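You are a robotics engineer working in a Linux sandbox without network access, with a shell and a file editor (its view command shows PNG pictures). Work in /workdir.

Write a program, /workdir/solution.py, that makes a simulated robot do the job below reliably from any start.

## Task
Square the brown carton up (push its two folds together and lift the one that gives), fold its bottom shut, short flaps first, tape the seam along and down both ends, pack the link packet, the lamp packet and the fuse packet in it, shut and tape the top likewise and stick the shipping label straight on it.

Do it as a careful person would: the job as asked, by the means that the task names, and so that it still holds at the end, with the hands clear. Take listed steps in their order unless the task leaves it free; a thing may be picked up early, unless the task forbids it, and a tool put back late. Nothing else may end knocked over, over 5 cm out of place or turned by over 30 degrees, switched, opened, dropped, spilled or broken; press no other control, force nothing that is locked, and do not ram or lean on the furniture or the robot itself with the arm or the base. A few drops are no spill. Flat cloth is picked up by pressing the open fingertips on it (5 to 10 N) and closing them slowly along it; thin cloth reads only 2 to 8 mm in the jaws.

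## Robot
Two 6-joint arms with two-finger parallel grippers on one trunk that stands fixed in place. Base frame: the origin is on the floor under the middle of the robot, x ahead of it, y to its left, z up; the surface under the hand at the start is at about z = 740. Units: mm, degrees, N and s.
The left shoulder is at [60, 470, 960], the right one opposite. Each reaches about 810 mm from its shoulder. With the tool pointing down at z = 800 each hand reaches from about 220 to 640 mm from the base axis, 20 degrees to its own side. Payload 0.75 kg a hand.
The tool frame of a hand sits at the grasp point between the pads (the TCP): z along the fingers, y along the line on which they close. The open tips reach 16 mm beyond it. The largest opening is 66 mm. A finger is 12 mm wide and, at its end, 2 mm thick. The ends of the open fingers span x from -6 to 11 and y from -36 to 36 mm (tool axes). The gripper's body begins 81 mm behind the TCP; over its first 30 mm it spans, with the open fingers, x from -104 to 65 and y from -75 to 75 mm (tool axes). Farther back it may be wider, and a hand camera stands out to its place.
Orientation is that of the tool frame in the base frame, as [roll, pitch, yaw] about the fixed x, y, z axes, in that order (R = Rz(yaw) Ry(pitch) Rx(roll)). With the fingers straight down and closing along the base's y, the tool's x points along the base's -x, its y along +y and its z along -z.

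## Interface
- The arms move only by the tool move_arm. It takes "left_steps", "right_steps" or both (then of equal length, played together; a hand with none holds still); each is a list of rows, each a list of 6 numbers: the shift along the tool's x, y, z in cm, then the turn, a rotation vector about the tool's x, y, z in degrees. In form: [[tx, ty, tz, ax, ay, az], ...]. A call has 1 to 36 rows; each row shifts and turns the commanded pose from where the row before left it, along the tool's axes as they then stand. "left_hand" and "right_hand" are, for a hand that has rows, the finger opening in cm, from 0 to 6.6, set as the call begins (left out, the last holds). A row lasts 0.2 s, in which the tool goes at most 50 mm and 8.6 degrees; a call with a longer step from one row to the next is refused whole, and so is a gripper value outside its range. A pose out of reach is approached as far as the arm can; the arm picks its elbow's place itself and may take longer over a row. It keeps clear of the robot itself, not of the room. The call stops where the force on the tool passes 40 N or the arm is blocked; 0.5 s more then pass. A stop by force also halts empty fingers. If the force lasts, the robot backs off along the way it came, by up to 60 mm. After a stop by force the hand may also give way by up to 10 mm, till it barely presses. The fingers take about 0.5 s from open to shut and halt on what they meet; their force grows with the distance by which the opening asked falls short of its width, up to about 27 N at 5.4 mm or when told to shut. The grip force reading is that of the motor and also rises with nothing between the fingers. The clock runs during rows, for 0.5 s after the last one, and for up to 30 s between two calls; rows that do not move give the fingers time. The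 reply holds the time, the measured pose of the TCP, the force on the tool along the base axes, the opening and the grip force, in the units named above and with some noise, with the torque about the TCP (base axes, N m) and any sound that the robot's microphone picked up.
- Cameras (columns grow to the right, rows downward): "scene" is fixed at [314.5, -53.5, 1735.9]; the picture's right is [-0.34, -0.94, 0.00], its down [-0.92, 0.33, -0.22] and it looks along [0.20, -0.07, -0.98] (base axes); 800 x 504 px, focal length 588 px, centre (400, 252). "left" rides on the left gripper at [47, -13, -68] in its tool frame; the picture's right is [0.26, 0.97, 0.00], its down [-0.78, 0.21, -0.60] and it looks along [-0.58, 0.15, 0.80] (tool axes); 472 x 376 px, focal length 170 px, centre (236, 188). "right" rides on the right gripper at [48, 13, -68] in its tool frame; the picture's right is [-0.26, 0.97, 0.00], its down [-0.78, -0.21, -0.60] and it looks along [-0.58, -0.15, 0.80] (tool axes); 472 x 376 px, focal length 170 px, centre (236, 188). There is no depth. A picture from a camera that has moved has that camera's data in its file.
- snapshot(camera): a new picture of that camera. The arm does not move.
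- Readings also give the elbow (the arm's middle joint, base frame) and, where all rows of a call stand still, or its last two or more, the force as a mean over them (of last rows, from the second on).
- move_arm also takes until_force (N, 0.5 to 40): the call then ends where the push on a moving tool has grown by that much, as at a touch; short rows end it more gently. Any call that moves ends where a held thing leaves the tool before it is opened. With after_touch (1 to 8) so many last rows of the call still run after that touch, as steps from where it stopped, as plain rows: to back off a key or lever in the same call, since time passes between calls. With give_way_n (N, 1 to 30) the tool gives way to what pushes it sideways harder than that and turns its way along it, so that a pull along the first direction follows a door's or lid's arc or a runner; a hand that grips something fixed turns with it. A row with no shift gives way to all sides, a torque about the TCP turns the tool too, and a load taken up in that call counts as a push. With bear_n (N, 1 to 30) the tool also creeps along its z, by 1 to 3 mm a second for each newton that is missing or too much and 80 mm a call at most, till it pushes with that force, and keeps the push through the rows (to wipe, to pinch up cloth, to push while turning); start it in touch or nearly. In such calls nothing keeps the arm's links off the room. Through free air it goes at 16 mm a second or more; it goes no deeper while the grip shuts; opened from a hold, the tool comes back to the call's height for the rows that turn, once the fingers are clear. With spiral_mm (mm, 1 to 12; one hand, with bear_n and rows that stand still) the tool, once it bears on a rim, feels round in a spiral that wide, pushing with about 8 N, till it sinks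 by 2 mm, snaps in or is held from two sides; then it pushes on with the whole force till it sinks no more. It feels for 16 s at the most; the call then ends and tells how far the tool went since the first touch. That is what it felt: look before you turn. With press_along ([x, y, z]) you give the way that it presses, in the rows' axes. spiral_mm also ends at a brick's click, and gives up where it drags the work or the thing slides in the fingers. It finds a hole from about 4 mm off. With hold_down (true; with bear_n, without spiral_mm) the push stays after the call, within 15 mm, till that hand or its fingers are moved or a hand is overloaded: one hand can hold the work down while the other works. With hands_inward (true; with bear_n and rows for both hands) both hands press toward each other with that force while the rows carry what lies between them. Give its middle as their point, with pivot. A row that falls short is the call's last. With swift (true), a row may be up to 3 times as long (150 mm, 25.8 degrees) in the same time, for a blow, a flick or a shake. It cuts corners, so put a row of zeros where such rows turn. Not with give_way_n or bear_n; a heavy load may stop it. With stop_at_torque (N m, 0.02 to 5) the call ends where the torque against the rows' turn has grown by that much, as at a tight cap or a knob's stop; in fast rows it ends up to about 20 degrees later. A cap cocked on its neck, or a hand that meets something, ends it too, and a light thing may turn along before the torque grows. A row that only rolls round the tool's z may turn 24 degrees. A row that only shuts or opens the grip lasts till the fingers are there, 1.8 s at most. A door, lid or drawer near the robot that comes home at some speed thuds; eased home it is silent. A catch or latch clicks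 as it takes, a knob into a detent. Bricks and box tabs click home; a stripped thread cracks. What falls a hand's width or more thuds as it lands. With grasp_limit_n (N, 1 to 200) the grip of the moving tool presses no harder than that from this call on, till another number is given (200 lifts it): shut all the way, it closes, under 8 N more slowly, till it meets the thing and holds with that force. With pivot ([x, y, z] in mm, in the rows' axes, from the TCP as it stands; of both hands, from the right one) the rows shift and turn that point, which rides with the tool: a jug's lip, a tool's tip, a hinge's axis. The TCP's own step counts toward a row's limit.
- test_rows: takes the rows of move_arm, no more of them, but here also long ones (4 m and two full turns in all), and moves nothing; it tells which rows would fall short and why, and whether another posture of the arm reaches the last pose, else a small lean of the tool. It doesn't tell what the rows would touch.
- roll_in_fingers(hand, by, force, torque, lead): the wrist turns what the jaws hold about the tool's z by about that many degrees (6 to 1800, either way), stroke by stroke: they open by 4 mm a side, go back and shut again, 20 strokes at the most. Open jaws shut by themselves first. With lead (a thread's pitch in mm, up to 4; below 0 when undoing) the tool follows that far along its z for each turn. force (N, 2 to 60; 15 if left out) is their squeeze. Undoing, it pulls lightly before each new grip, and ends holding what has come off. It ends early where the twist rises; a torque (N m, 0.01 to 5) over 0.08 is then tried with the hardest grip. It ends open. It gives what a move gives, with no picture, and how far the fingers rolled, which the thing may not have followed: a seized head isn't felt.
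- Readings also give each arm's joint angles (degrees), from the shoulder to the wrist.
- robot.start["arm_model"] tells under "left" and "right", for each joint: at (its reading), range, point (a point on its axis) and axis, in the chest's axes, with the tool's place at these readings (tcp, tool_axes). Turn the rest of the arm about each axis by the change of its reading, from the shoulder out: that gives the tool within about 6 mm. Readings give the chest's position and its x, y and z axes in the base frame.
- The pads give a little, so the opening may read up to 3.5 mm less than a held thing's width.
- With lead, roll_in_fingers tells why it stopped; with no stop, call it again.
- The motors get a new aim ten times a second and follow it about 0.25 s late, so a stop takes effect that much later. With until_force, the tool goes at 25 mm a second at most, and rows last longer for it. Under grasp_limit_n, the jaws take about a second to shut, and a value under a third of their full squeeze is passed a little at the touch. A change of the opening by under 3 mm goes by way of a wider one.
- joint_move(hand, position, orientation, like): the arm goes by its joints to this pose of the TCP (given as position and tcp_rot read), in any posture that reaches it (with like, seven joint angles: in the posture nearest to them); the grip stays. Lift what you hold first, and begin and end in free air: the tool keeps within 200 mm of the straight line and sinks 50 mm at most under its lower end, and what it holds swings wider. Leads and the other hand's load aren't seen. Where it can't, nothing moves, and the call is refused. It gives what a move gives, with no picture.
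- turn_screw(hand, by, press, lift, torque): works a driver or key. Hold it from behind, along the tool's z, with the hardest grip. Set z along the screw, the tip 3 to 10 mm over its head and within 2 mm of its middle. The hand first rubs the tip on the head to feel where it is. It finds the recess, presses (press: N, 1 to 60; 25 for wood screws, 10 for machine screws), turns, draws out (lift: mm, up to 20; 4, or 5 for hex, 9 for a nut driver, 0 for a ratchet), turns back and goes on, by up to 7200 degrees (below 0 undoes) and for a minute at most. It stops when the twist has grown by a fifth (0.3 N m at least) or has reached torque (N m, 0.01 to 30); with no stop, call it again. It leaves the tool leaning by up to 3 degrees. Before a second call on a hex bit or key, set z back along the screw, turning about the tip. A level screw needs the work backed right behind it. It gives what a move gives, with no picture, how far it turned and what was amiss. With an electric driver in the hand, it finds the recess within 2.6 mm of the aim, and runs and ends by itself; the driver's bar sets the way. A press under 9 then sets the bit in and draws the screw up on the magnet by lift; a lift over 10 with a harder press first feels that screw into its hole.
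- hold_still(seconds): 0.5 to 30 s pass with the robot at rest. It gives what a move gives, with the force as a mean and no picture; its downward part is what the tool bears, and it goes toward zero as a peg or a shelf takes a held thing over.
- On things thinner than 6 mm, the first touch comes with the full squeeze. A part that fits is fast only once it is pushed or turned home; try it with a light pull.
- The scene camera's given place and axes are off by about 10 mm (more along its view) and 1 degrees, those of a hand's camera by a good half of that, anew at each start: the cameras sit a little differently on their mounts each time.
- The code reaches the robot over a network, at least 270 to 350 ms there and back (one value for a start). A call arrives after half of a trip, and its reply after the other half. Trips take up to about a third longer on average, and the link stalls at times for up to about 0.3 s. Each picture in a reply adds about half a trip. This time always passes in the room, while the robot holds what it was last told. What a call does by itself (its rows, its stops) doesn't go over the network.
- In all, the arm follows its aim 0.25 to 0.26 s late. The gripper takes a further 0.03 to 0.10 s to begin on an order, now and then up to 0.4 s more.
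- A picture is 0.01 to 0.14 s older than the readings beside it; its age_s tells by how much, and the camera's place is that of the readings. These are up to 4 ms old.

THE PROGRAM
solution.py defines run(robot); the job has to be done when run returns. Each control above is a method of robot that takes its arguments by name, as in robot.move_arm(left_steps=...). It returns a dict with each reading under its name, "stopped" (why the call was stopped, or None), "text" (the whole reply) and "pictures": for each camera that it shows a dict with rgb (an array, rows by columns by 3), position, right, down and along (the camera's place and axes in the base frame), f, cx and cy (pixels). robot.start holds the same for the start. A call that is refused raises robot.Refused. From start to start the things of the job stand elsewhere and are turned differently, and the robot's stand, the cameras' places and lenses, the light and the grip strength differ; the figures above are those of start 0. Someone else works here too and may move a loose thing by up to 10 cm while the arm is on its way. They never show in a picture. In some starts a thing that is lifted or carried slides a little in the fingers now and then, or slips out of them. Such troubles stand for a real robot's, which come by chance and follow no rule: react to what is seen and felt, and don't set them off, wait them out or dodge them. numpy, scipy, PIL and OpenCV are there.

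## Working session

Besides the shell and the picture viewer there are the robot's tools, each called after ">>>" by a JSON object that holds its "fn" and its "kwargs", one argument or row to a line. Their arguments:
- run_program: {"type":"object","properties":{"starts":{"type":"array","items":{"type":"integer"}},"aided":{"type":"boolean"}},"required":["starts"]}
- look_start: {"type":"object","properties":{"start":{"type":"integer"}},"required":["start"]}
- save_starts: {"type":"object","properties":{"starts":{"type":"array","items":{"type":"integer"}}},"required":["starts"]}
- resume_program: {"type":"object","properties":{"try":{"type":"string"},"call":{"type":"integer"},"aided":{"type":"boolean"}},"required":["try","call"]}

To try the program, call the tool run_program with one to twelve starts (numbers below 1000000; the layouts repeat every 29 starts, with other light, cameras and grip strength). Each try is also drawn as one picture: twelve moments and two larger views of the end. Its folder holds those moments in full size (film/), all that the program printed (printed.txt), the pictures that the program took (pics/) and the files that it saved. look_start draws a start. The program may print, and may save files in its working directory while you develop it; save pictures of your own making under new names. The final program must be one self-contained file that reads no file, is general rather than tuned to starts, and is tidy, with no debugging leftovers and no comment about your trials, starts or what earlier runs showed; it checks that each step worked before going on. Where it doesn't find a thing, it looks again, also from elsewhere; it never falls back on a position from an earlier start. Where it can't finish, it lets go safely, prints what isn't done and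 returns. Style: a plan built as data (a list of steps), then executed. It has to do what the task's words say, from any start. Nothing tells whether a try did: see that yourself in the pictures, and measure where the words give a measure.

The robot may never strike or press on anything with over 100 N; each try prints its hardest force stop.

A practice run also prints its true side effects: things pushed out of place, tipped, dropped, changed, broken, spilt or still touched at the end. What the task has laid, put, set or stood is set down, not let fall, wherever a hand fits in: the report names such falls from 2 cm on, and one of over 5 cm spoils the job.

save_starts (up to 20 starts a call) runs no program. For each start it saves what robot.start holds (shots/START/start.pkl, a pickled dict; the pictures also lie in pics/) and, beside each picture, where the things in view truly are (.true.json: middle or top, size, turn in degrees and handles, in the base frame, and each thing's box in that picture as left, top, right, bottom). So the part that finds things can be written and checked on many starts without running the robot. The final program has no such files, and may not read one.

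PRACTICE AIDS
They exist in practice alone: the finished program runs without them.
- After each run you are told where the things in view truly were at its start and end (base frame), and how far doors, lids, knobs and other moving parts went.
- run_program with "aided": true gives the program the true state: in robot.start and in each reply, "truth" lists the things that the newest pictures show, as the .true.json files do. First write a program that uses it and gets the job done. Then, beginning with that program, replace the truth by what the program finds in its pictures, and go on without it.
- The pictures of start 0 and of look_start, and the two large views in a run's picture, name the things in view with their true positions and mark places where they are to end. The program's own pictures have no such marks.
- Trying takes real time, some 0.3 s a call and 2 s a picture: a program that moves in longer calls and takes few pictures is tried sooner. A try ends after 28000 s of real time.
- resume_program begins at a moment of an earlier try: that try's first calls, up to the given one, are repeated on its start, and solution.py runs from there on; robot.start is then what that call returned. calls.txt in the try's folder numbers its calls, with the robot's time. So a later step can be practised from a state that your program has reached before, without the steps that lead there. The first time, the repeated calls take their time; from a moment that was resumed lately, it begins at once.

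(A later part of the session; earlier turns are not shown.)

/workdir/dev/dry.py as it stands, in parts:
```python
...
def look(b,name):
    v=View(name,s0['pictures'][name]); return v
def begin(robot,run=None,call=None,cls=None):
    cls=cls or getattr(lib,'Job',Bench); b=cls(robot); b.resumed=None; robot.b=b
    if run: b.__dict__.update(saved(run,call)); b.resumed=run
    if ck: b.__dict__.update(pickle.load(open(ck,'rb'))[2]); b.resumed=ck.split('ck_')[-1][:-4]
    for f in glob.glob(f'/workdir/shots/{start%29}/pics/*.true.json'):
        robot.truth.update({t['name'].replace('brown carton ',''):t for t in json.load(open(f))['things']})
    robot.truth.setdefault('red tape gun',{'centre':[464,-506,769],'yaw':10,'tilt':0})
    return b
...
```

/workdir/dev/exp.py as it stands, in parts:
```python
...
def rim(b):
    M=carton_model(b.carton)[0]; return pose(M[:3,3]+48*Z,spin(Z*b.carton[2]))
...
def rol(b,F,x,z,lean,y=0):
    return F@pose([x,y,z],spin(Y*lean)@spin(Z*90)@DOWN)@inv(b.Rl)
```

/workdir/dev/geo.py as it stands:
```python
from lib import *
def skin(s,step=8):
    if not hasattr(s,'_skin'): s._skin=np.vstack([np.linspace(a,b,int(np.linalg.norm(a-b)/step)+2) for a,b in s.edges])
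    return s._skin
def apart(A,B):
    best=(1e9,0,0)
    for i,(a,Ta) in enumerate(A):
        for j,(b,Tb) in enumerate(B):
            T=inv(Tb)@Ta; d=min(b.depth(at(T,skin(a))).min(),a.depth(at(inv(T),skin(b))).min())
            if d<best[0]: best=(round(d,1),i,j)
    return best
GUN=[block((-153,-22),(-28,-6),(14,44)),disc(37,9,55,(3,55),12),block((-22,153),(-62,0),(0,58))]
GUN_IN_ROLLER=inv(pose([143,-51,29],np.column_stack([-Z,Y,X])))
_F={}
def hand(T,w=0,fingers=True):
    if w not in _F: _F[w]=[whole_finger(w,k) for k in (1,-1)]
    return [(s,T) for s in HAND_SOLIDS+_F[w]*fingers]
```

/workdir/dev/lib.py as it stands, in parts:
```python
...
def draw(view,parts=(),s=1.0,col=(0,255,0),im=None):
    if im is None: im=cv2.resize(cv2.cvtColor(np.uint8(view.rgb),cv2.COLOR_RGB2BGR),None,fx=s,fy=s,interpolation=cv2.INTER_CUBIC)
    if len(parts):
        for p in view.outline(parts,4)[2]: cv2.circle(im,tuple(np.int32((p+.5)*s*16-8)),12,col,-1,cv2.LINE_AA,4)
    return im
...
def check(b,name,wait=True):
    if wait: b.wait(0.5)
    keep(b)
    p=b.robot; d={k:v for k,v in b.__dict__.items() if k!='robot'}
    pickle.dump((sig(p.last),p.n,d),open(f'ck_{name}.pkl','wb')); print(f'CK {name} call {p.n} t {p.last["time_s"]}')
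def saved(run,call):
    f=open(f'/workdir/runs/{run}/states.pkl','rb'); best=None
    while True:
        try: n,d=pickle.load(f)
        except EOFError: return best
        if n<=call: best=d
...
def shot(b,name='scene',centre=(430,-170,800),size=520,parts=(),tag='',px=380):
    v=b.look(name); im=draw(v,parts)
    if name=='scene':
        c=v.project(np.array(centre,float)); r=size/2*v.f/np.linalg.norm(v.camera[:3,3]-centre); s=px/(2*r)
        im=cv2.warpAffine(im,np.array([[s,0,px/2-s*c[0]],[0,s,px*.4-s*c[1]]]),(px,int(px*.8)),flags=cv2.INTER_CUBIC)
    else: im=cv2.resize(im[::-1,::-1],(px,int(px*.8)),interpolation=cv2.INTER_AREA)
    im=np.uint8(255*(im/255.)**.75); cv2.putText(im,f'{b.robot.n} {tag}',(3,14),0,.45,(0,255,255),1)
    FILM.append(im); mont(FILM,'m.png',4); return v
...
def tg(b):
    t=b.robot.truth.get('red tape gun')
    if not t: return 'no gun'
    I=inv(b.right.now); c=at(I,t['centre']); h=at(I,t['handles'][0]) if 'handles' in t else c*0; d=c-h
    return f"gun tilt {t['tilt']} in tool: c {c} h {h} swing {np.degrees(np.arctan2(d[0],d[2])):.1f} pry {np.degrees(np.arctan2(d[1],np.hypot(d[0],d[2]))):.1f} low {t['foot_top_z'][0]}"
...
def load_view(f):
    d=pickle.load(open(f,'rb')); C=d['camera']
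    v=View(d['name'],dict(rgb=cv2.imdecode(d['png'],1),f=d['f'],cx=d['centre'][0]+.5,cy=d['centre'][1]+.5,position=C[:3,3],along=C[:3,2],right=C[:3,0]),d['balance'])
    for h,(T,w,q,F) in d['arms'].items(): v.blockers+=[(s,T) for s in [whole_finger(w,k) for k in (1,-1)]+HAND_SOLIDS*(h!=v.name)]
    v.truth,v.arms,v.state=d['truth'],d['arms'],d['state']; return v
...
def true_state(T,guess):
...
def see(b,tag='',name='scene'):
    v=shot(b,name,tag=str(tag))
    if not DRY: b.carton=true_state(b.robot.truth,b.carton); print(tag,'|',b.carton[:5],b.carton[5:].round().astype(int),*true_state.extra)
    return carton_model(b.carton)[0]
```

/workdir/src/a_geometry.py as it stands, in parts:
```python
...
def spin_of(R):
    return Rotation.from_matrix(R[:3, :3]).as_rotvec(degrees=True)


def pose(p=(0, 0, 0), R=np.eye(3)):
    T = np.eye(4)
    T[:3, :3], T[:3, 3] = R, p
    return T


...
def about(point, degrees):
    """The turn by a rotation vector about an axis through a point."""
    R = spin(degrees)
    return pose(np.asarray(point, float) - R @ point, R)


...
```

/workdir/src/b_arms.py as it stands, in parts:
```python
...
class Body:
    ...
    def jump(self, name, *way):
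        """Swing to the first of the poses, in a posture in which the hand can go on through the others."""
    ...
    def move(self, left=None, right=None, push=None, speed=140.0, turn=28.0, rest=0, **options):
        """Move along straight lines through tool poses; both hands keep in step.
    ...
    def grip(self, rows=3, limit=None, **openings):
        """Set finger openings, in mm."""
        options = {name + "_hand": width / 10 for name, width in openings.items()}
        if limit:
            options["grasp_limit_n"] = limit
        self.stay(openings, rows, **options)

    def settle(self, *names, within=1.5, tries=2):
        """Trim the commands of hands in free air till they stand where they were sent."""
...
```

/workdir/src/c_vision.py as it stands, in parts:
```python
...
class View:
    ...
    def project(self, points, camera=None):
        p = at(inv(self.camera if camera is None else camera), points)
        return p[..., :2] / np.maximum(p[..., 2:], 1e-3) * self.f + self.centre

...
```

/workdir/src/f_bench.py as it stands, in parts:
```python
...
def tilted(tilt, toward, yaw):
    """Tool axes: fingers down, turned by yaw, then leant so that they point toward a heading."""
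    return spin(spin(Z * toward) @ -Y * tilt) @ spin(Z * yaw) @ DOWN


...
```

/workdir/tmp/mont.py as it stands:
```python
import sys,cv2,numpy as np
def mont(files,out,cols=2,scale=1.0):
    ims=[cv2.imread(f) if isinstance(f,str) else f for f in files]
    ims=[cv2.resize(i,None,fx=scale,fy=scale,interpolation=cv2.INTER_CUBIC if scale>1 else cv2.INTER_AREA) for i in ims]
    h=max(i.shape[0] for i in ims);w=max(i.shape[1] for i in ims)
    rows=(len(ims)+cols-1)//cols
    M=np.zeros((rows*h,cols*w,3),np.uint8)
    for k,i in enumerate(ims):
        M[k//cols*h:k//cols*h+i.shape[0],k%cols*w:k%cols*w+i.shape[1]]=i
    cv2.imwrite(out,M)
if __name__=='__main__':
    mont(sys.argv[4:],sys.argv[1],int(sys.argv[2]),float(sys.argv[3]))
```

View /workdir/runs/035_start35/m.png

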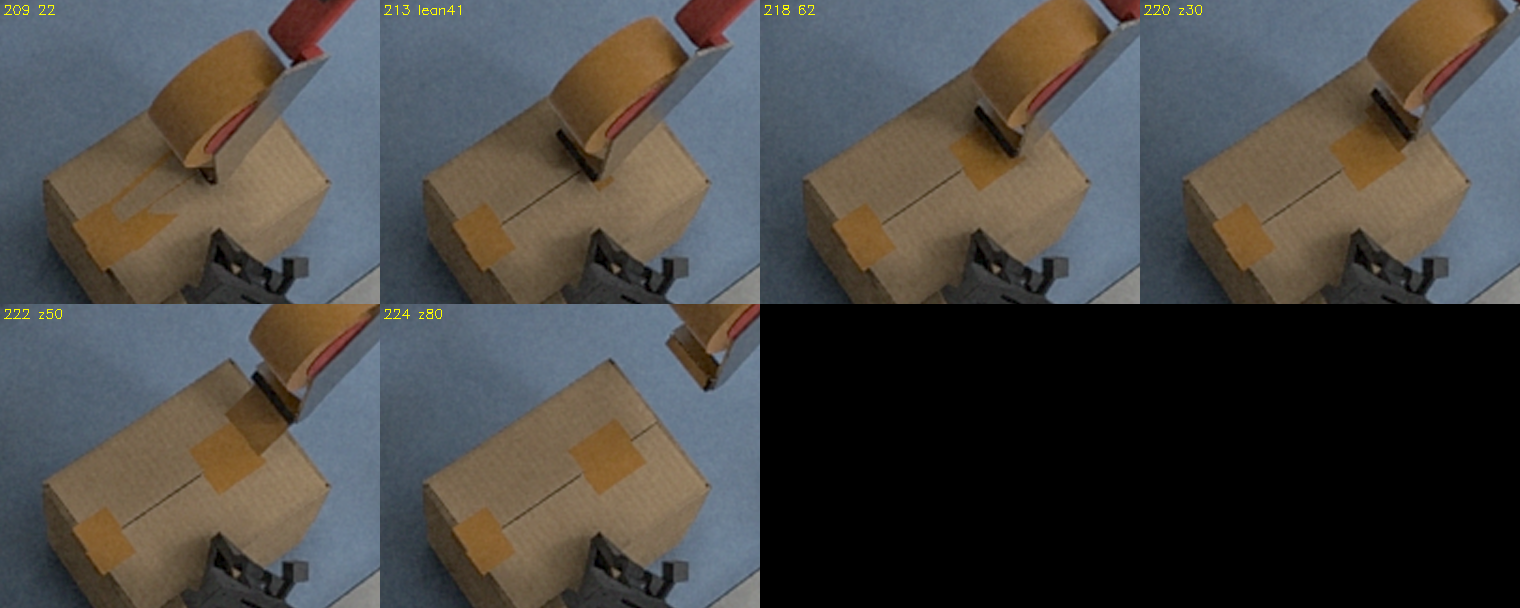

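```bash
cd /workdir
cat > solution.py <<'EOF'
import sys; sys.path.insert(0,'/workdir/dev')
from exp import *
def run(robot):
    b=begin(robot); F=rim(b)
    def P(x,z,l,t,y): return about(at(F,[x,y,z]),F[:3,0]*t)@rol(b,F,x,z,l,y)
    def pic(t): shot(b,centre=(400,-170,900),size=330,tag=t)
    b.move(right=P(20,100,40,0,30),push={'right':0*Z},speed=60)
    for x,y,l,t in ((-40,0,32,0),(-15,0,32,-4),(10,0,32,4),(35,0,50,0),(60,0,50,-4),(85,0,50,4),(-20,42,32,0),(20,42,65,0),(80,42,12,0),(50,42,25,-4)):
        b.move(right=P(x,30,l,t,y),rest=1); b.settle('right'); print('probe',x,y,l,t,b.right.force)
        for f in (0,2,4,6,8,10,13,16,20):
            b.move(right=P(x+f/4,15,l,t,y),push={'right':-f*Z},speed=35)
            if 'rip' in b.robot.last.get('text',''): break
        print('   ',f,at(inv(F)@b.right.now,b.Rl[:3,3]).round(),b.right.force.round(),spin_of(inv(F)@b.right.now@inv(b.right.aimed)@F))
        b.move(right=[P(x,40,l,t,y),P(x+70,90,max(l,30),0,y)],push={'right':0*Z},speed=90)
    pic('probes')
    b.move(push={'left':0*Z},rest=1); b.move(left=pose(Z*60)@b.left.aimed,left_hand=6.6)
    b.jump('left',F@pose([0,-25,95],tilted(50,75,75)))
    b.move(right=P(20,60,45,0,55),rest=1); v=b.look('left'); cv2.imwrite('gun.png',draw(v,s=2)[::-1,::-1]); check(b,'g')
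EOF
python dev/dry.py 35 runs/034_start35/ck_s14.pkl
```

```text
Traceback (most recent call last):
  File "/workdir/dev/dry.py", line 40, in <module>
    r=Fake(); g=runpy.run_path('/workdir/solution.py',{'print':lambda *a,**k:None}); g['run'](r); print('dry ok',r.n,'calls',round(r.last['time_s']),'s')
                                                                                     ~~~~~~~~^^^
  File "/workdir/solution.py", line 17, in run
    b.jump('left',F@pose([0,-25,95],tilted(50,75,75)))
    ~~~~~~^^^^^^^^^^^^^^^^^^^^^^^^^^^^^^^^^^^^^^^^^^^^
  File "/workdir/src/b_arms.py", line 217, in jump
    q = arm.entry(way)
  File "/workdir/src/b_arms.py", line 150, in entry
    raise Trouble(f"the {self.name} hand cannot follow a way from {way[0][:3, 3].round()}")
lib.Trouble: the left hand cannot follow a way from [ 356. -148. 1003.]
```

```bash
cd /workdir && sed -i 's/F@pose(\[0,-25,95\],tilted(50,75,75))/F@pose([-10,-25,75],tilted(50,65,65))/' solution.py && python dev/dry.py 35 runs/034_start35/ck_s14.pkl
```

```text
dry ok 115 calls 171 s
```

>>> {"fn": "resume_program", "kwargs": {
  "try": "034_start35",
  "call": 199,
  "aided": true
}}

```text
start 35: the program ran to its end; ended at 401 s after 48 calls; force stops 0; side effects: ks gun is still touched; picture: runs/036_start35/film.png
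truly, at the start (base frame, mm): link packet middle [428.0, 64.0, 757.0], turned -68.0 degrees; brown carton inside top [378.0, -140.0, 813.0], turned -90.0 degrees; lamp packet middle [398.0, 224.0, 759.0], turned -66.0 degrees; fuse packet middle [302.0, 61.0, 755.0], turned -161.0 degrees; shipping label middle [573.0, 90.0, 815.0], turned -90.0 degrees; brown carton left bottom flap middle [340.0, -110.0, 748.0], turned to 0.0 degrees (shut 90.0, open 0.0); brown carton front bottom flap middle [336.0, -140.0, 742.0], turned to 0.0 degrees (shut 90.0, open 0.0); brown carton left wall middle [420.0, -110.0, 748.0], turned to 2.0 degrees (shut 90.0, open 0.0); brown carton back bottom flap middle [336.0, -280.0, 751.0], turned to 0.0 degrees (shut 90.0, open 0.0); brown carton back wall middle [420.0, -280.0, 751.0], turned to 178.0 degrees (shut 90.0, open 0.0); brown carton left top flap middle [500.0, -110.0, 748.0], turned to 0.0 degrees (shut 90.0, open 0.0); brown carton front top flap middle [504.0, -140.0, 742.0], turned to 0.0 degrees (shut 90.0, open 0.0); brown carton back top flap middle [504.0, -280.0, 751.0], turned to 0.0 degrees (shut 90.0, open 0.0); label feeder middle [606.0, 90.0, 777.0], turned -90.0 degrees
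truly, at the end (base frame, mm): brown carton middle [311.0, -147.0, 859.0], turned -91.0 degrees; link packet middle [492.0, 222.0, 757.0], turned -180.0 degrees; brown carton inside top [383.0, -147.0, 901.0], turned -91.0 degrees; lamp packet middle [397.0, 224.0, 759.0], turned -66.0 degrees; fuse packet middle [302.0, 231.0, 755.0], turned -180.0 degrees; shipping label middle [573.0, 90.0, 815.0], turned -90.0 degrees; brown carton front bottom flap middle [346.0, -147.0, 914.0], turned to 78.1 degrees (shut 90.0, open 0.0); brown carton back bottom flap middle [420.0, -151.0, 914.0], turned to 78.2 degrees (shut 90.0, open 0.0); brown carton left bottom flap middle [383.0, -83.0, 904.0], turned to 89.1 degrees (shut 90.0, open 0.0); brown carton right bottom flap middle [383.0, -215.0, 904.0], turned to 89.1 degrees (shut 90.0, open 0.0); red tape gun middle [435.0, -235.0, 1098.0], turned 89.0 degrees; brown carton left wall middle [384.0, -47.0, 859.0], turned to 88.8 degrees (shut 90.0, open 0.0); brown carton back wall middle [455.0, -151.0, 859.0], turned to 91.2 degrees (shut 90.0, open 0.0); brown carton right wall middle [382.0, -251.0, 859.0], turned to 88.8 degrees (shut 90.0, open 0.0); brown carton front top flap middle [311.0, -147.0, 775.0], turned to -0.2 degrees (shut 90.0, open 0.0); brown carton left top flap middle [384.0, -48.0, 779.0], turned to 1.0 degrees (shut 90.0, open 0.0)
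truly, parts that move: brown carton left bottom flap turns from 90 (shut) to 0 (open) degrees: 0 at the start, 0 to 89.6 on the way, 89.1 at the end; brown carton front bottom flap turns from 90 (shut) to 0 (open) degrees: 0 at the start, 0 to 89.5 on the way, 78.1 at the end; brown carton left wall turns from 90 (shut) to 0 (open) degrees: 2 at the start, 2 to 88.9 on the way, 88.8 at the end; brown carton back bottom flap turns from 90 (shut) to 0 (open) degrees: 0 at the start, 0 to 89.1 on the way, 78.2 at the end; brown carton back wall turns from 90 (shut) to 0 (open) degrees: 178 at the start, 91.2 to 178 on the way, 91.2 at the end; brown carton left top flap turns from 90 (shut) to 0 (open) degrees: 0 at the start, 0 to 1.1 on the way, 1 at the end; brown carton front top flap turns from 90 (shut) to 0 (open) degrees: 0 at the start, -0.2 to 1.8 on the way, -0.2 at the end; brown carton back top flap turns from 90 (shut) to 0 (open) degrees: 0 at the start, 0 to 0 on the way, 0 at the end
```

```bash
cd /workdir && cat runs/036_start35/log.txt; python -c "
import cv2,numpy as np
a=cv2.imread('runs/036_start35/gun.png'); b=cv2.imread('runs/036_start35/m.png'); a[-304:,:380]=b[:304,:380]; cv2.imwrite('tmp/a.png',a)"
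```

```text
resumed /034_start35/ck_s14.pkl 0.0
  [200] heard: snap
probe -40 0 32 0 [9.2 3.5 1.9]
    0 [-42.   2.  20.] [7. 2. 4.] [0.6 0.7 0.4]
probe -15 0 32 -4 [-0.1  0.2 -0.8]
    0 [-17.   3.  20.] [8. 3. 5.] [ 0.7  0.5 -0. ]
probe 10 0 32 4 [7.9 2.  0.5]
    0 [ 8.  4. 21.] [6. 2. 4.] [ 0.9  0.5 -0.3]
probe 35 0 50 0 [-5.3  0.4 -5.2]
    0 [30.  1. 21.] [1. 0. 3.] [0.4 1.1 0.3]
probe 60 0 50 -4 [ 2.4  0.4 -6.3]
    0 [57. -0. 21.] [ 4. -1.  2.] [ 0.1  0.5 -0.1]
probe 85 0 50 4 [ 0.9 -1.6 -1.1]
    0 [81.  3. 21.] [-0. -2.  3.] [0.8 0.9 0.1]
probe -20 42 32 0 [ -7.6  -3.  -10.1]
    0 [-21.  45.  23.] [9. 3. 6.] [ 0.6  0.7 -0.2]
probe 20 42 65 0 [-4.5  2.8 -4.8]
    0 [17. 45. 24.] [2. 0. 4.] [ 0.4  1.2 -0.4]
probe 80 42 12 0 [13.4  5.2  4.5]
    0 [79. 43. 21.] [10.  4. 10.] [0.8 0.3 0. ]
probe 50 42 25 -4 [-6.  -1.5 -9.3]
    0 [49. 45. 21.] [11.  2.  8.] [ 0.8  0.6 -0.1]
CK g call 247 t 400.5
```

View /workdir/tmp/a.png

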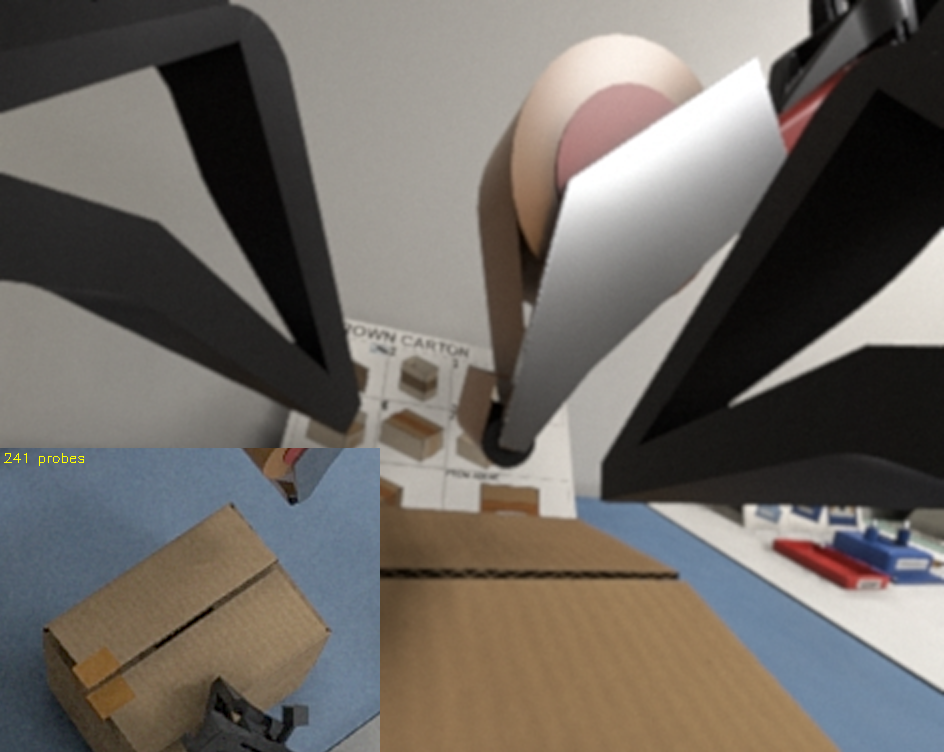

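```bash
cd /workdir && cat >> dev/lib.py <<'EOF'
def heard(b): return ' '.join(l for l in b.robot.last.get('text','').split('\n') if l.startswith('heard'))
EOF
cat > solution.py <<'EOF'
import sys; sys.path.insert(0,'/workdir/dev')
from exp import *
def run(robot):
    b=begin(robot); F=rim(b)
    def P(x,z,l,t,y): return about(at(F,[x,y,z]),F[:3,0]*t)@rol(b,F,x,z,l,y)
    def pic(t): shot(b,centre=(400,-170,900),size=330,tag=t)
    b.move(push={'right':-13*Z}); b.move(right=P(-10,15,32,0,0),speed=35); pic('laid'); print(list(b.robot.last))
    b.move(right=P(90,35,45,0,0),push={'right':0*Z},speed=60); pic('pulled')
    for x,y,l,t in ((10,0,32,0),(30,0,32,-4),(50,0,32,4),(70,0,50,0),(90,0,50,4),(-20,46,32,0),(20,46,65,0),(80,46,12,0),(50,46,25,-4)):
        b.move(right=P(x,30,l,t,y),rest=1); print('probe',x,y,l,t,b.right.force)
        for f in (0,2,4,6,8,10,13,16,20):
            b.move(right=P(x+f/4,15,l,t,y),push={'right':-f*Z},speed=35)
            if 'rip' in heard(b): break
        print('   ',f,at(inv(F)@b.right.now,b.Rl[:3,3]).round(),b.right.force.round(),spin_of(inv(F)@b.right.now@inv(b.right.aimed)@F))
        b.move(right=[P(x,40,l,t,y),P(x+70,90,max(l,30),0,y)],push={'right':0*Z},speed=90)
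    pic('probes'); see(b)
EOF
python dev/dry.py 35 runs/034_start35/ck_s14.pkl
```

```text
dry ok 102 calls 152 s
```

>>> {"fn": "resume_program", "kwargs": {
  "try": "034_start35",
  "call": 199,
  "aided": true
}}

```text
start 35: the program ran to its end; ended at 429 s after 76 calls; force stops 0; side effects: ks carton front bottom is still touched; ks gun is still touched; picture: runs/037_start35/film.png
truly, at the start (base frame, mm): link packet middle [428.0, 64.0, 757.0], turned -68.0 degrees; brown carton inside top [378.0, -140.0, 813.0], turned -90.0 degrees; lamp packet middle [398.0, 224.0, 759.0], turned -66.0 degrees; fuse packet middle [302.0, 61.0, 755.0], turned -161.0 degrees; shipping label middle [573.0, 90.0, 815.0], turned -90.0 degrees; brown carton left bottom flap middle [340.0, -110.0, 748.0], turned to 0.0 degrees (shut 90.0, open 0.0); brown carton front bottom flap middle [336.0, -140.0, 742.0], turned to 0.0 degrees (shut 90.0, open 0.0); brown carton left wall middle [420.0, -110.0, 748.0], turned to 2.0 degrees (shut 90.0, open 0.0); brown carton back bottom flap middle [336.0, -280.0, 751.0], turned to 0.0 degrees (shut 90.0, open 0.0); brown carton back wall middle [420.0, -280.0, 751.0], turned to 178.0 degrees (shut 90.0, open 0.0); brown carton left top flap middle [500.0, -110.0, 748.0], turned to 0.0 degrees (shut 90.0, open 0.0); brown carton front top flap middle [504.0, -140.0, 742.0], turned to 0.0 degrees (shut 90.0, open 0.0); brown carton back top flap middle [504.0, -280.0, 751.0], turned to 0.0 degrees (shut 90.0, open 0.0); label feeder middle [606.0, 90.0, 777.0], turned -90.0 degrees
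truly, at the end (base frame, mm): brown carton middle [309.0, -146.0, 859.0], turned -91.0 degrees; link packet middle [492.0, 222.0, 757.0], turned -180.0 degrees; brown carton inside top [380.0, -147.0, 901.0], turned -91.0 degrees; lamp packet middle [397.0, 224.0, 759.0], turned -66.0 degrees; fuse packet middle [302.0, 231.0, 755.0], turned -180.0 degrees; shipping label middle [573.0, 90.0, 815.0], turned -90.0 degrees; brown carton front bottom flap middle [344.0, -146.0, 907.0], turned to 90.3 degrees (shut 90.0, open 0.0); brown carton left bottom flap middle [381.0, -82.0, 903.0], turned to 89.9 degrees (shut 90.0, open 0.0); brown carton back bottom flap middle [417.0, -150.0, 907.0], turned to 89.6 degrees (shut 90.0, open 0.0); brown carton right bottom flap middle [380.0, -214.0, 903.0], turned to 89.9 degrees (shut 90.0, open 0.0); brown carton left wall middle [382.0, -46.0, 859.0], turned to 88.8 degrees (shut 90.0, open 0.0); red tape gun middle [429.0, -296.0, 1142.0], turned 84.0 degrees; brown carton front top flap middle [310.0, -146.0, 775.0], turned to 1.6 degrees (shut 90.0, open 0.0); brown carton right wall middle [379.0, -250.0, 859.0], turned to 88.8 degrees (shut 90.0, open 0.0); brown carton back wall middle [452.0, -150.0, 859.0], turned to 91.2 degrees (shut 90.0, open 0.0); brown carton left top flap middle [382.0, -47.0, 779.0], turned to 1.0 degrees (shut 90.0, open 0.0)
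truly, parts that move: brown carton left bottom flap turns from 90 (shut) to 0 (open) degrees: 0 at the start, 0 to 90 on the way, 89.9 at the end; brown carton front bottom flap turns from 90 (shut) to 0 (open) degrees: 0 at the start, 0 to 90.3 on the way, 90.3 at the end; brown carton left wall turns from 90 (shut) to 0 (open) degrees: 2 at the start, 2 to 88.9 on the way, 88.8 at the end; brown carton back bottom flap turns from 90 (shut) to 0 (open) degrees: 0 at the start, 0 to 90.2 on the way, 89.6 at the end; brown carton back wall turns from 90 (shut) to 0 (open) degrees: 178 at the start, 91.1 to 178 on the way, 91.2 at the end; brown carton left top flap turns from 90 (shut) to 0 (open) degrees: 0 at the start, 0 to 1.1 on the way, 1 at the end; brown carton front top flap turns from 90 (shut) to 0 (open) degrees: 0 at the start, 0 to 1.8 on the way, 1.6 at the end; brown carton back top flap turns from 90 (shut) to 0 (open) degrees: 0 at the start, 0 to 0 on the way, 0 at the end
```

```bash
cd /workdir && cat runs/037_start35/log.txt
```

```text
resumed /034_start35/ck_s14.pkl 0.0
  [201] heard: rip, rip
['stopped', 'text', 'time_s', 'left_position', 'left_tcp_rot', 'left_ft_force', 'left_moment', 'left_gripper_width', 'left_finger_force', 'left_joint angles', 'left_elbow', 'right_position', 'right_tcp_rot', 'right_ft_force', 'right_moment', 'right_gripper_width', 'right_finger_force', 'right_joint angles', 'right_elbow', "right joints allow a turn about the tool's z of", 'chest position', 'chest axes', 'heard', 'truth', 'pictures']
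  [203] heard: snap
probe 10 0 32 0 [-7.  -2.2 -9.5]
  [209] heard: rip
    6 [15.  2. 14.] [5. 3. 3.] [-0.1 -0.6 -0. ]
  [210] heard: snap
probe 30 0 32 -4 [-0.6 -0.5 -1.7]
  [214] heard: rip
    4 [34.  4. 15.] [8. 2. 4.] [ 0.2 -0.5  0.3]
  [215] heard: snap
probe 50 0 32 4 [8.5 0.3 0.5]
  [220] heard: rip
    6 [55.  4. 15.] [3. 3. 2.] [-0.1 -0.6  0. ]
  [221] heard: snap
probe 70 0 50 0 [-0.4  0.4 -1.3]
  [224] heard: rip
    2 [76.  3. 15.] [-0. -0.  1.] [ 0.2 -0.5  0.1]
  [225] heard: snap
probe 90 0 50 4 [ 5.8 -2.1 -1.4]
  [228] heard: rip
    2 [95.  2. 16.] [-1.  0.  1.] [-0.  -0.6  0.1]
  [229] heard: snap
probe -20 46 32 0 [-8.  -2.9 -9.3]
    20 [-0. 52.  4.] [ 0. -1.  9.] [-0.3 -2.1 -0.5]
probe 20 46 65 0 [ 0.9 -0.4 -2. ]
    20 [39. 43. -6.] [-1.  2.  4.] [-1.  -2.8  0.4]
probe 80 46 12 0 [-10.7  -3.9 -13. ]
    20 [86. 47. 15.] [ 0.  0. 10.] [-0.1 -0.4 -0.2]
probe 50 46 25 -4 [ -9.6  -3.2 -11.1]
    20 [67. 51. 11.] [ 1.  0. 14.] [ 0.3 -1.3 -0.3]
 | [ 380.5 -148.1  -90.8  -90.    88.8] [90 90 90 90  2  0  1  1] -1.3 2.3
```

View /workdir/runs/037_start35/m.png

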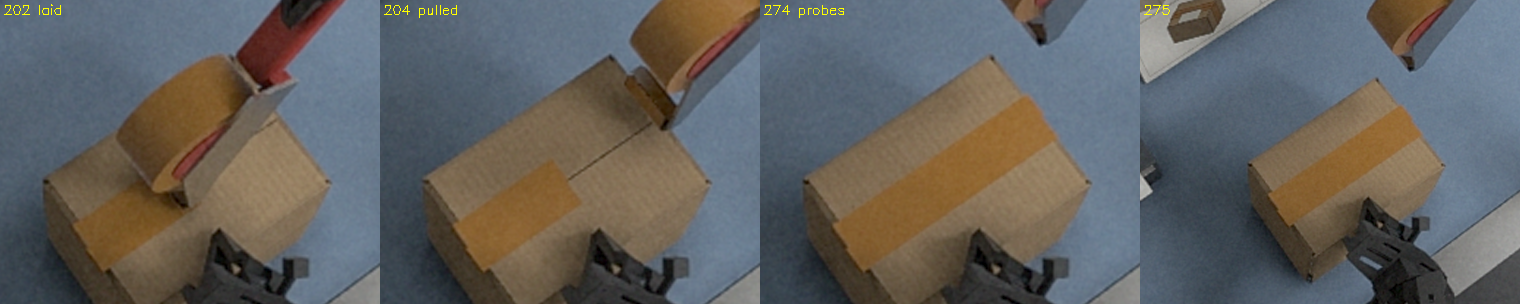

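```bash
cd /workdir
cat > solution.py <<'EOF'
import sys; sys.path.insert(0,'/workdir/dev')
from exp import *
def run(robot):
    b=begin(robot); F=rim(b)
    def pic(t): shot(b,centre=(400,-170,900),size=330,tag=t); print(tg(b).split('tool:')[-1])
    def go(*way,speed=35):
        b.move(right=[rol(b,F,x,z,l) for x,z,l,n,f in way],push={'right':[f*F[:3,:3]@[np.cos(np.radians(n)),0,-np.sin(np.radians(n))] for x,z,l,n,f in way]},speed=speed)
        print(way[-1],at(inv(F)@b.right.now,b.Rl[:3,3]).round(),b.right.force.round(),b.right.opening)
    b.move(push={'right':-13*Z}); go((90,15,48,90,13)); pic('top')
    go((92,17,50,90,0),(122,15,56,90,0),(122,-2,60,180,0))
    for f in (3,6,9,12):
        go((115,-2,60,180,f))
    for z in (-14,-26,-38,-50,-62): go((115,z,60,180,12))
    pic('down')
    for l in (48,42,36,30):
        go((115+max(42-l,0)*.5,-62,l,180,4))
        if 'snap' in heard(b): break
    go((160,-45,45,180,0),(150,70,45,0,0),speed=100); pic('off')
    go((-40,70,40,0,0),(-135,45,35,0,0),(-135,0,22,0,0),(-130,-50,13,0,0),speed=120)
    for f in (6,9,12,15,18):
        go((-115,-50,13,0,f))
        if 'rip' in heard(b): break
    pic('wall')
    for z in (-40,-30,-20): go((-115,z,15,0,f))
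    go((-135,-10,22,0,0),(-135,45,35,0,0),(-40,70,40,0,0),(150,70,45,0,0),speed=120)
    b.move(right=rol(b,F,150,-45,75,130)); shot(b,'right'); print(tg(b))
    b.move(push={'left':0*Z},rest=1); b.move(left=pose(Z*60)@b.left.aimed); b.jump('left',F@pose([-170,0,0],tilted(50,0,0))); b.grip(left=66); shot(b,'left'); see(b); check(b,'s17')
EOF
python dev/dry.py 35 runs/034_start35/ck_s14.pkl
```

```text
dry ok 34 calls 69 s
```

>>> {"fn": "resume_program", "kwargs": {
  "try": "034_start35",
  "call": 199,
  "aided": true
}}

```text
start 35: the program ran to its end; ended at 392 s after 42 calls; force stops 0; side effects: ks gun is still touched; picture: runs/038_start35/film.png
truly, at the start (base frame, mm): link packet middle [428.0, 64.0, 757.0], turned -68.0 degrees; brown carton inside top [378.0, -140.0, 813.0], turned -90.0 degrees; lamp packet middle [398.0, 224.0, 759.0], turned -66.0 degrees; fuse packet middle [302.0, 61.0, 755.0], turned -161.0 degrees; shipping label middle [573.0, 90.0, 815.0], turned -90.0 degrees; brown carton left bottom flap middle [340.0, -110.0, 748.0], turned to 0.0 degrees (shut 90.0, open 0.0); brown carton front bottom flap middle [336.0, -140.0, 742.0], turned to 0.0 degrees (shut 90.0, open 0.0); brown carton left wall middle [420.0, -110.0, 748.0], turned to 2.0 degrees (shut 90.0, open 0.0); brown carton back bottom flap middle [336.0, -280.0, 751.0], turned to 0.0 degrees (shut 90.0, open 0.0); brown carton back wall middle [420.0, -280.0, 751.0], turned to 178.0 degrees (shut 90.0, open 0.0); brown carton left top flap middle [500.0, -110.0, 748.0], turned to 0.0 degrees (shut 90.0, open 0.0); brown carton front top flap middle [504.0, -140.0, 742.0], turned to 0.0 degrees (shut 90.0, open 0.0); brown carton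 back top flap middle [504.0, -280.0, 751.0], turned to 0.0 degrees (shut 90.0, open 0.0); label feeder middle [606.0, 90.0, 777.0], turned -90.0 degrees
truly, at the end (base frame, mm): brown carton middle [305.0, -149.0, 859.0], turned -95.0 degrees; link packet middle [492.0, 222.0, 757.0], turned -180.0 degrees; brown carton inside top [376.0, -156.0, 901.0], turned -95.0 degrees; lamp packet middle [397.0, 224.0, 759.0], turned -66.0 degrees; fuse packet middle [302.0, 231.0, 755.0], turned -180.0 degrees; shipping label middle [573.0, 90.0, 815.0], turned -90.0 degrees; brown carton left wall middle [386.0, -56.0, 859.0], turned to 88.8 degrees (shut 90.0, open 0.0); brown carton left bottom flap middle [382.0, -91.0, 903.0], turned to 89.9 degrees (shut 90.0, open 0.0); red tape gun middle [507.0, -420.0, 942.0], turned 90.0 degrees; brown carton left top flap middle [386.0, -56.0, 779.0], turned to 1.0 degrees (shut 90.0, open 0.0); brown carton front bottom flap middle [341.0, -153.0, 907.0], turned to 90.3 degrees (shut 90.0, open 0.0); brown carton back bottom flap middle [412.0, -162.0, 907.0], turned to 89.8 degrees (shut 90.0, open 0.0); brown carton back wall middle [448.0, -165.0, 859.0], turned to 91.2 degrees (shut 90.0, open 0.0); brown carton front top flap middle [306.0, -149.0, 775.0], turned to 2.0 degrees (shut 90.0, open 0.0); brown carton back top flap middle [447.0, -165.0, 775.0], turned to 0.6 degrees (shut 90.0, open 0.0); brown carton right bottom flap middle [371.0, -223.0, 903.0], turned to 89.9 degrees (shut 90.0, open 0.0)
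truly, parts that move: brown carton left bottom flap turns from 90 (shut) to 0 (open) degrees: 0 at the start, 0 to 90 on the way, 89.9 at the end; brown carton front bottom flap turns from 90 (shut) to 0 (open) degrees: 0 at the start, 0 to 90.3 on the way, 90.3 at the end; brown carton left wall turns from 90 (shut) to 0 (open) degrees: 2 at the start, 2 to 88.9 on the way, 88.8 at the end; brown carton back bottom flap turns from 90 (shut) to 0 (open) degrees: 0 at the start, 0 to 90.2 on the way, 89.8 at the end; brown carton back wall turns from 90 (shut) to 0 (open) degrees: 178 at the start, 91.1 to 178 on the way, 91.2 at the end; brown carton left top flap turns from 90 (shut) to 0 (open) degrees: 0 at the start, 0 to 1.1 on the way, 1 at the end; brown carton front top flap turns from 90 (shut) to 0 (open) degrees: 0 at the start, 0 to 2.4 on the way, 2 at the end; brown carton back top flap turns from 90 (shut) to 0 (open) degrees: 0 at the start, 0 to 0.6 on the way, 0.6 at the end
```

```bash
cd /workdir && cat runs/038_start35/log.txt
```

```text
resumed /034_start35/ck_s14.pkl 0.0
  [201] heard: rip, rip, rip, rip, rip
(90, 15, 48, 90, 13) [101.  -1.   6.] [-1.  1.  2.] 21.9
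 c [ 0.8 22.9 99.3] h [3.2 1.4 6.3] swing -1.5 pry 13.0 low 903.0
(122, -2, 60, 180, 0) [129.   3.  -4.] [-0. -1. -1.] 21.6
(115, -2, 60, 180, 3) [115.  -0.   0.] [ 7. -5. -4.] 21.6
(115, -2, 60, 180, 6) [113.  -1.   1.] [ 6. -7. -4.] 21.6
(115, -2, 60, 180, 9) [109.  -5.   1.] [ 2. -4. -5.] 21.9
(115, -2, 60, 180, 12) [105.  -7.   4.] [ 3. -4. -4.] 22.5
(115, -14, 60, 180, 12) [102.  -7.  -8.] [ 1. -3. -1.] 22.5
(115, -26, 60, 180, 12) [102.  -5. -19.] [ 0. -4. -1.] 22.5
(115, -38, 60, 180, 12) [101.  -6. -32.] [-0. -3. -1.] 22.5
(115, -50, 60, 180, 12) [101.  -6. -43.] [ 1. -3. -2.] 22.5
(115, -62, 60, 180, 12) [101.  -6. -55.] [ 0. -3. -1.] 22.5
 c [  0.7   7.9 103.5] h [2.8 1.4 8.5] swing -1.3 pry 3.9 low 813.0
(115.0, -62, 48, 180, 4) [108.  -1. -58.] [ 1. -2. -8.] 22.8
(115.0, -62, 42, 180, 4) [109.  -0. -58.] [ 1. -0. -8.] 22.8
(118.0, -62, 36, 180, 4) [109.   1. -56.] [ 1. -1. -7.] 22.8
(121.0, -62, 30, 180, 4) [116.   2. -57.] [ 1. -2. -5.] 22.8
  [218] heard: snap
(150, 70, 45, 0, 0) [156.   4.  68.] [-5.  2. -9.] 22.8
 c [  0.5   9.9 103.1] h [2.7 3.2 8.4] swing -1.4 pry 4.0 low 943.0
(-130, -50, 13, 0, 0) [-129.   -0.  -48.] [ -7.  -8. -10.] 21.9
(-115, -50, 13, 0, 6) [-109.    5.  -53.] [13. 18.  4.] 21.9
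(-115, -50, 13, 0, 9) [-102.    4.  -54.] [ 3. 10. -4.] 21.9
(-115, -50, 13, 0, 12) [-95.   7. -55.] [ 6. 12. -1.] 22.5
(-115, -50, 13, 0, 15) [-90.   9. -56.] [12. 19.  5.] 22.8
(-115, -50, 13, 0, 18) [-85.  10. -56.] [ -4.   5. -10.] 22.8
 c [-0.  26.7 99.1] h [ 1.2 -0.7  8.8] swing -0.8 pry 16.8 low 835.0
(-115, -40, 15, 0, 18) [-80.  18. -50.] [13. 19.  3.] 22.8
(-115, -30, 15, 0, 18) [-78.  21. -37.] [-10.  -3. -14.] 22.8
(-115, -20, 15, 0, 18) [-76.  23. -26.] [ -9.  -3. -12.] 22.8
(150, 70, 45, 0, 0) [156.   1.  69.] [-6.  3. -9.] 21.6
gun tilt 89 in tool: c [  2.1  18.5 105.7] h [ 2.1  2.3 12.5] swing 0.0 pry 9.8 low 838.0
 | [ 376.4 -157.1  -95.3  -90.1   88.8] [90 90 90 90  2  0  1  1] -1.3 2.1
CK s17 call 241 t 392.0
```

View /workdir/runs/038_start35/m.png

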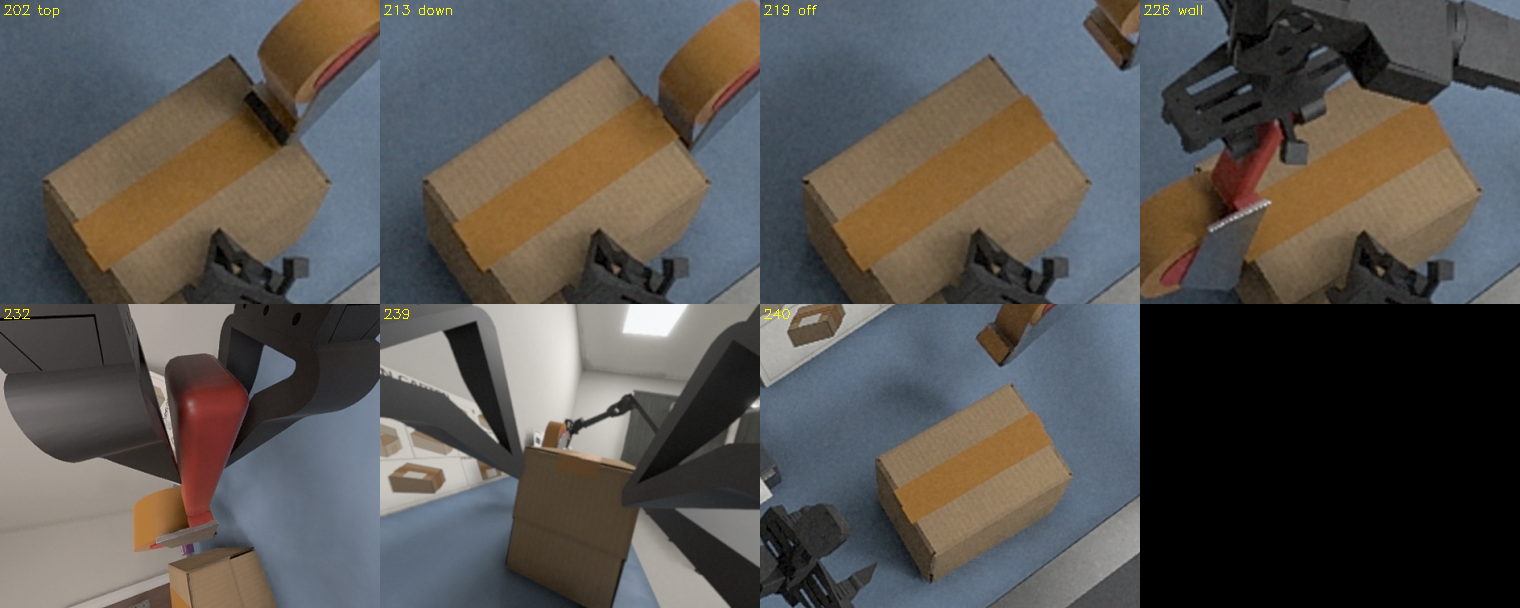

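```bash
cd /workdir && cat > tmp/wall.py <<'EOF'
import sys; sys.path.insert(0,'/workdir/dev')
from exp import *
def wall(f,s):
    v=load_view(f); class_=type('B',(),{})(); class_.carton=true_state(v.truth,v.state); F=rim(class_)
    y,z=np.meshgrid(np.arange(-90,90,.5),np.arange(25,-120,-.5))
    p=v.project(at(F,np.stack([y*0+s*103.5,y,z],-1).reshape(-1,3))).reshape(*y.shape,2).astype(np.float32)
    im=cv2.remap(draw(v),p[...,0],p[...,1],cv2.INTER_CUBIC); im=np.uint8(np.clip(im*1.5,0,255))
    for d in range(0,100,10): cv2.line(im,(0,int((21.5+d)*2)),(12,int((21.5+d)*2)),(0,255,0))
    return im
if __name__=='__main__':
    mont([wall(a[1:],int(a[0]+'1')) for a in sys.argv[1:]],'tmp/a.png',4)
EOF
python tmp/wall.py -runs/038_start35/v239_left.pkl -runs/034_start35/v225_left.pkl +runs/038_start35/v232_right.pkl +runs/034_start35/v217_right.pkl
```

```text
(no output)
```

View /workdir/tmp/a.png

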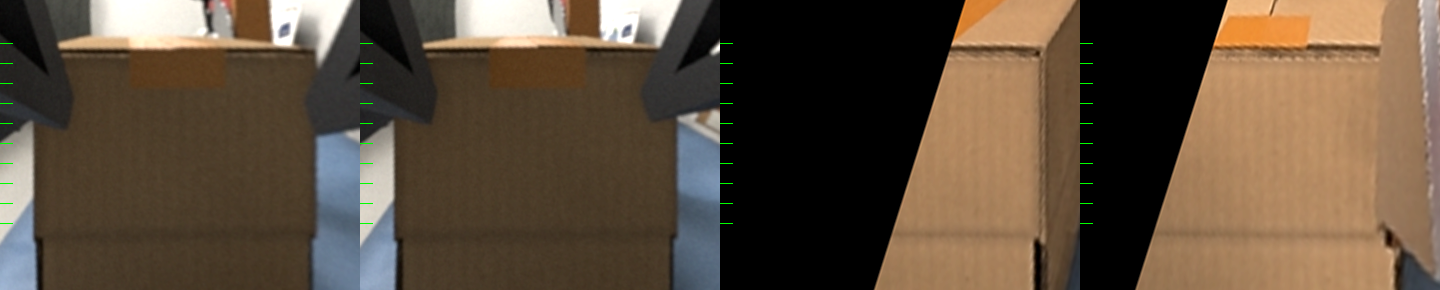

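```bash
cd /workdir && cat > tmp/gr.py <<'EOF'
import sys; sys.path.insert(0,'/workdir/dev')
from geo import *
v=load_view(sorted(glob.glob('runs/036_start35/v*left.pkl'))[-1]); Rl=saved('036_start35',247)['Rl']
G=v.arms['right'][0]@Rl@GUN_IN_ROLLER; ims=[]
for w in (1,55):
    u,vv=np.meshgrid(np.arange(-50,170,1/3),np.arange(75,-80,-1/3))
    p=v.project(at(G,np.stack([u,vv,u*0+w],-1).reshape(-1,3))).reshape(*u.shape,2).astype(np.float32)
    im=cv2.remap(draw(v),p[...,0],p[...,1],cv2.INTER_CUBIC); im=np.uint8(255*(im/255)**.6)
    for a in range(-40,170,20):
        cv2.putText(im,str(a),((a+50)*3-10,12),0,.35,(0,0,255))
        for c in range(-60,75,20): cv2.circle(im,((a+50)*3,(75-c)*3),1,(0,255,0),-1); cv2.putText(im,str(c),(0,(75-c)*3),0,.35,(0,0,255))
    ims.append(im)
mont(ims,'tmp/a.png',2)
EOF
python tmp/gr.py
```

```text
(no output)
```

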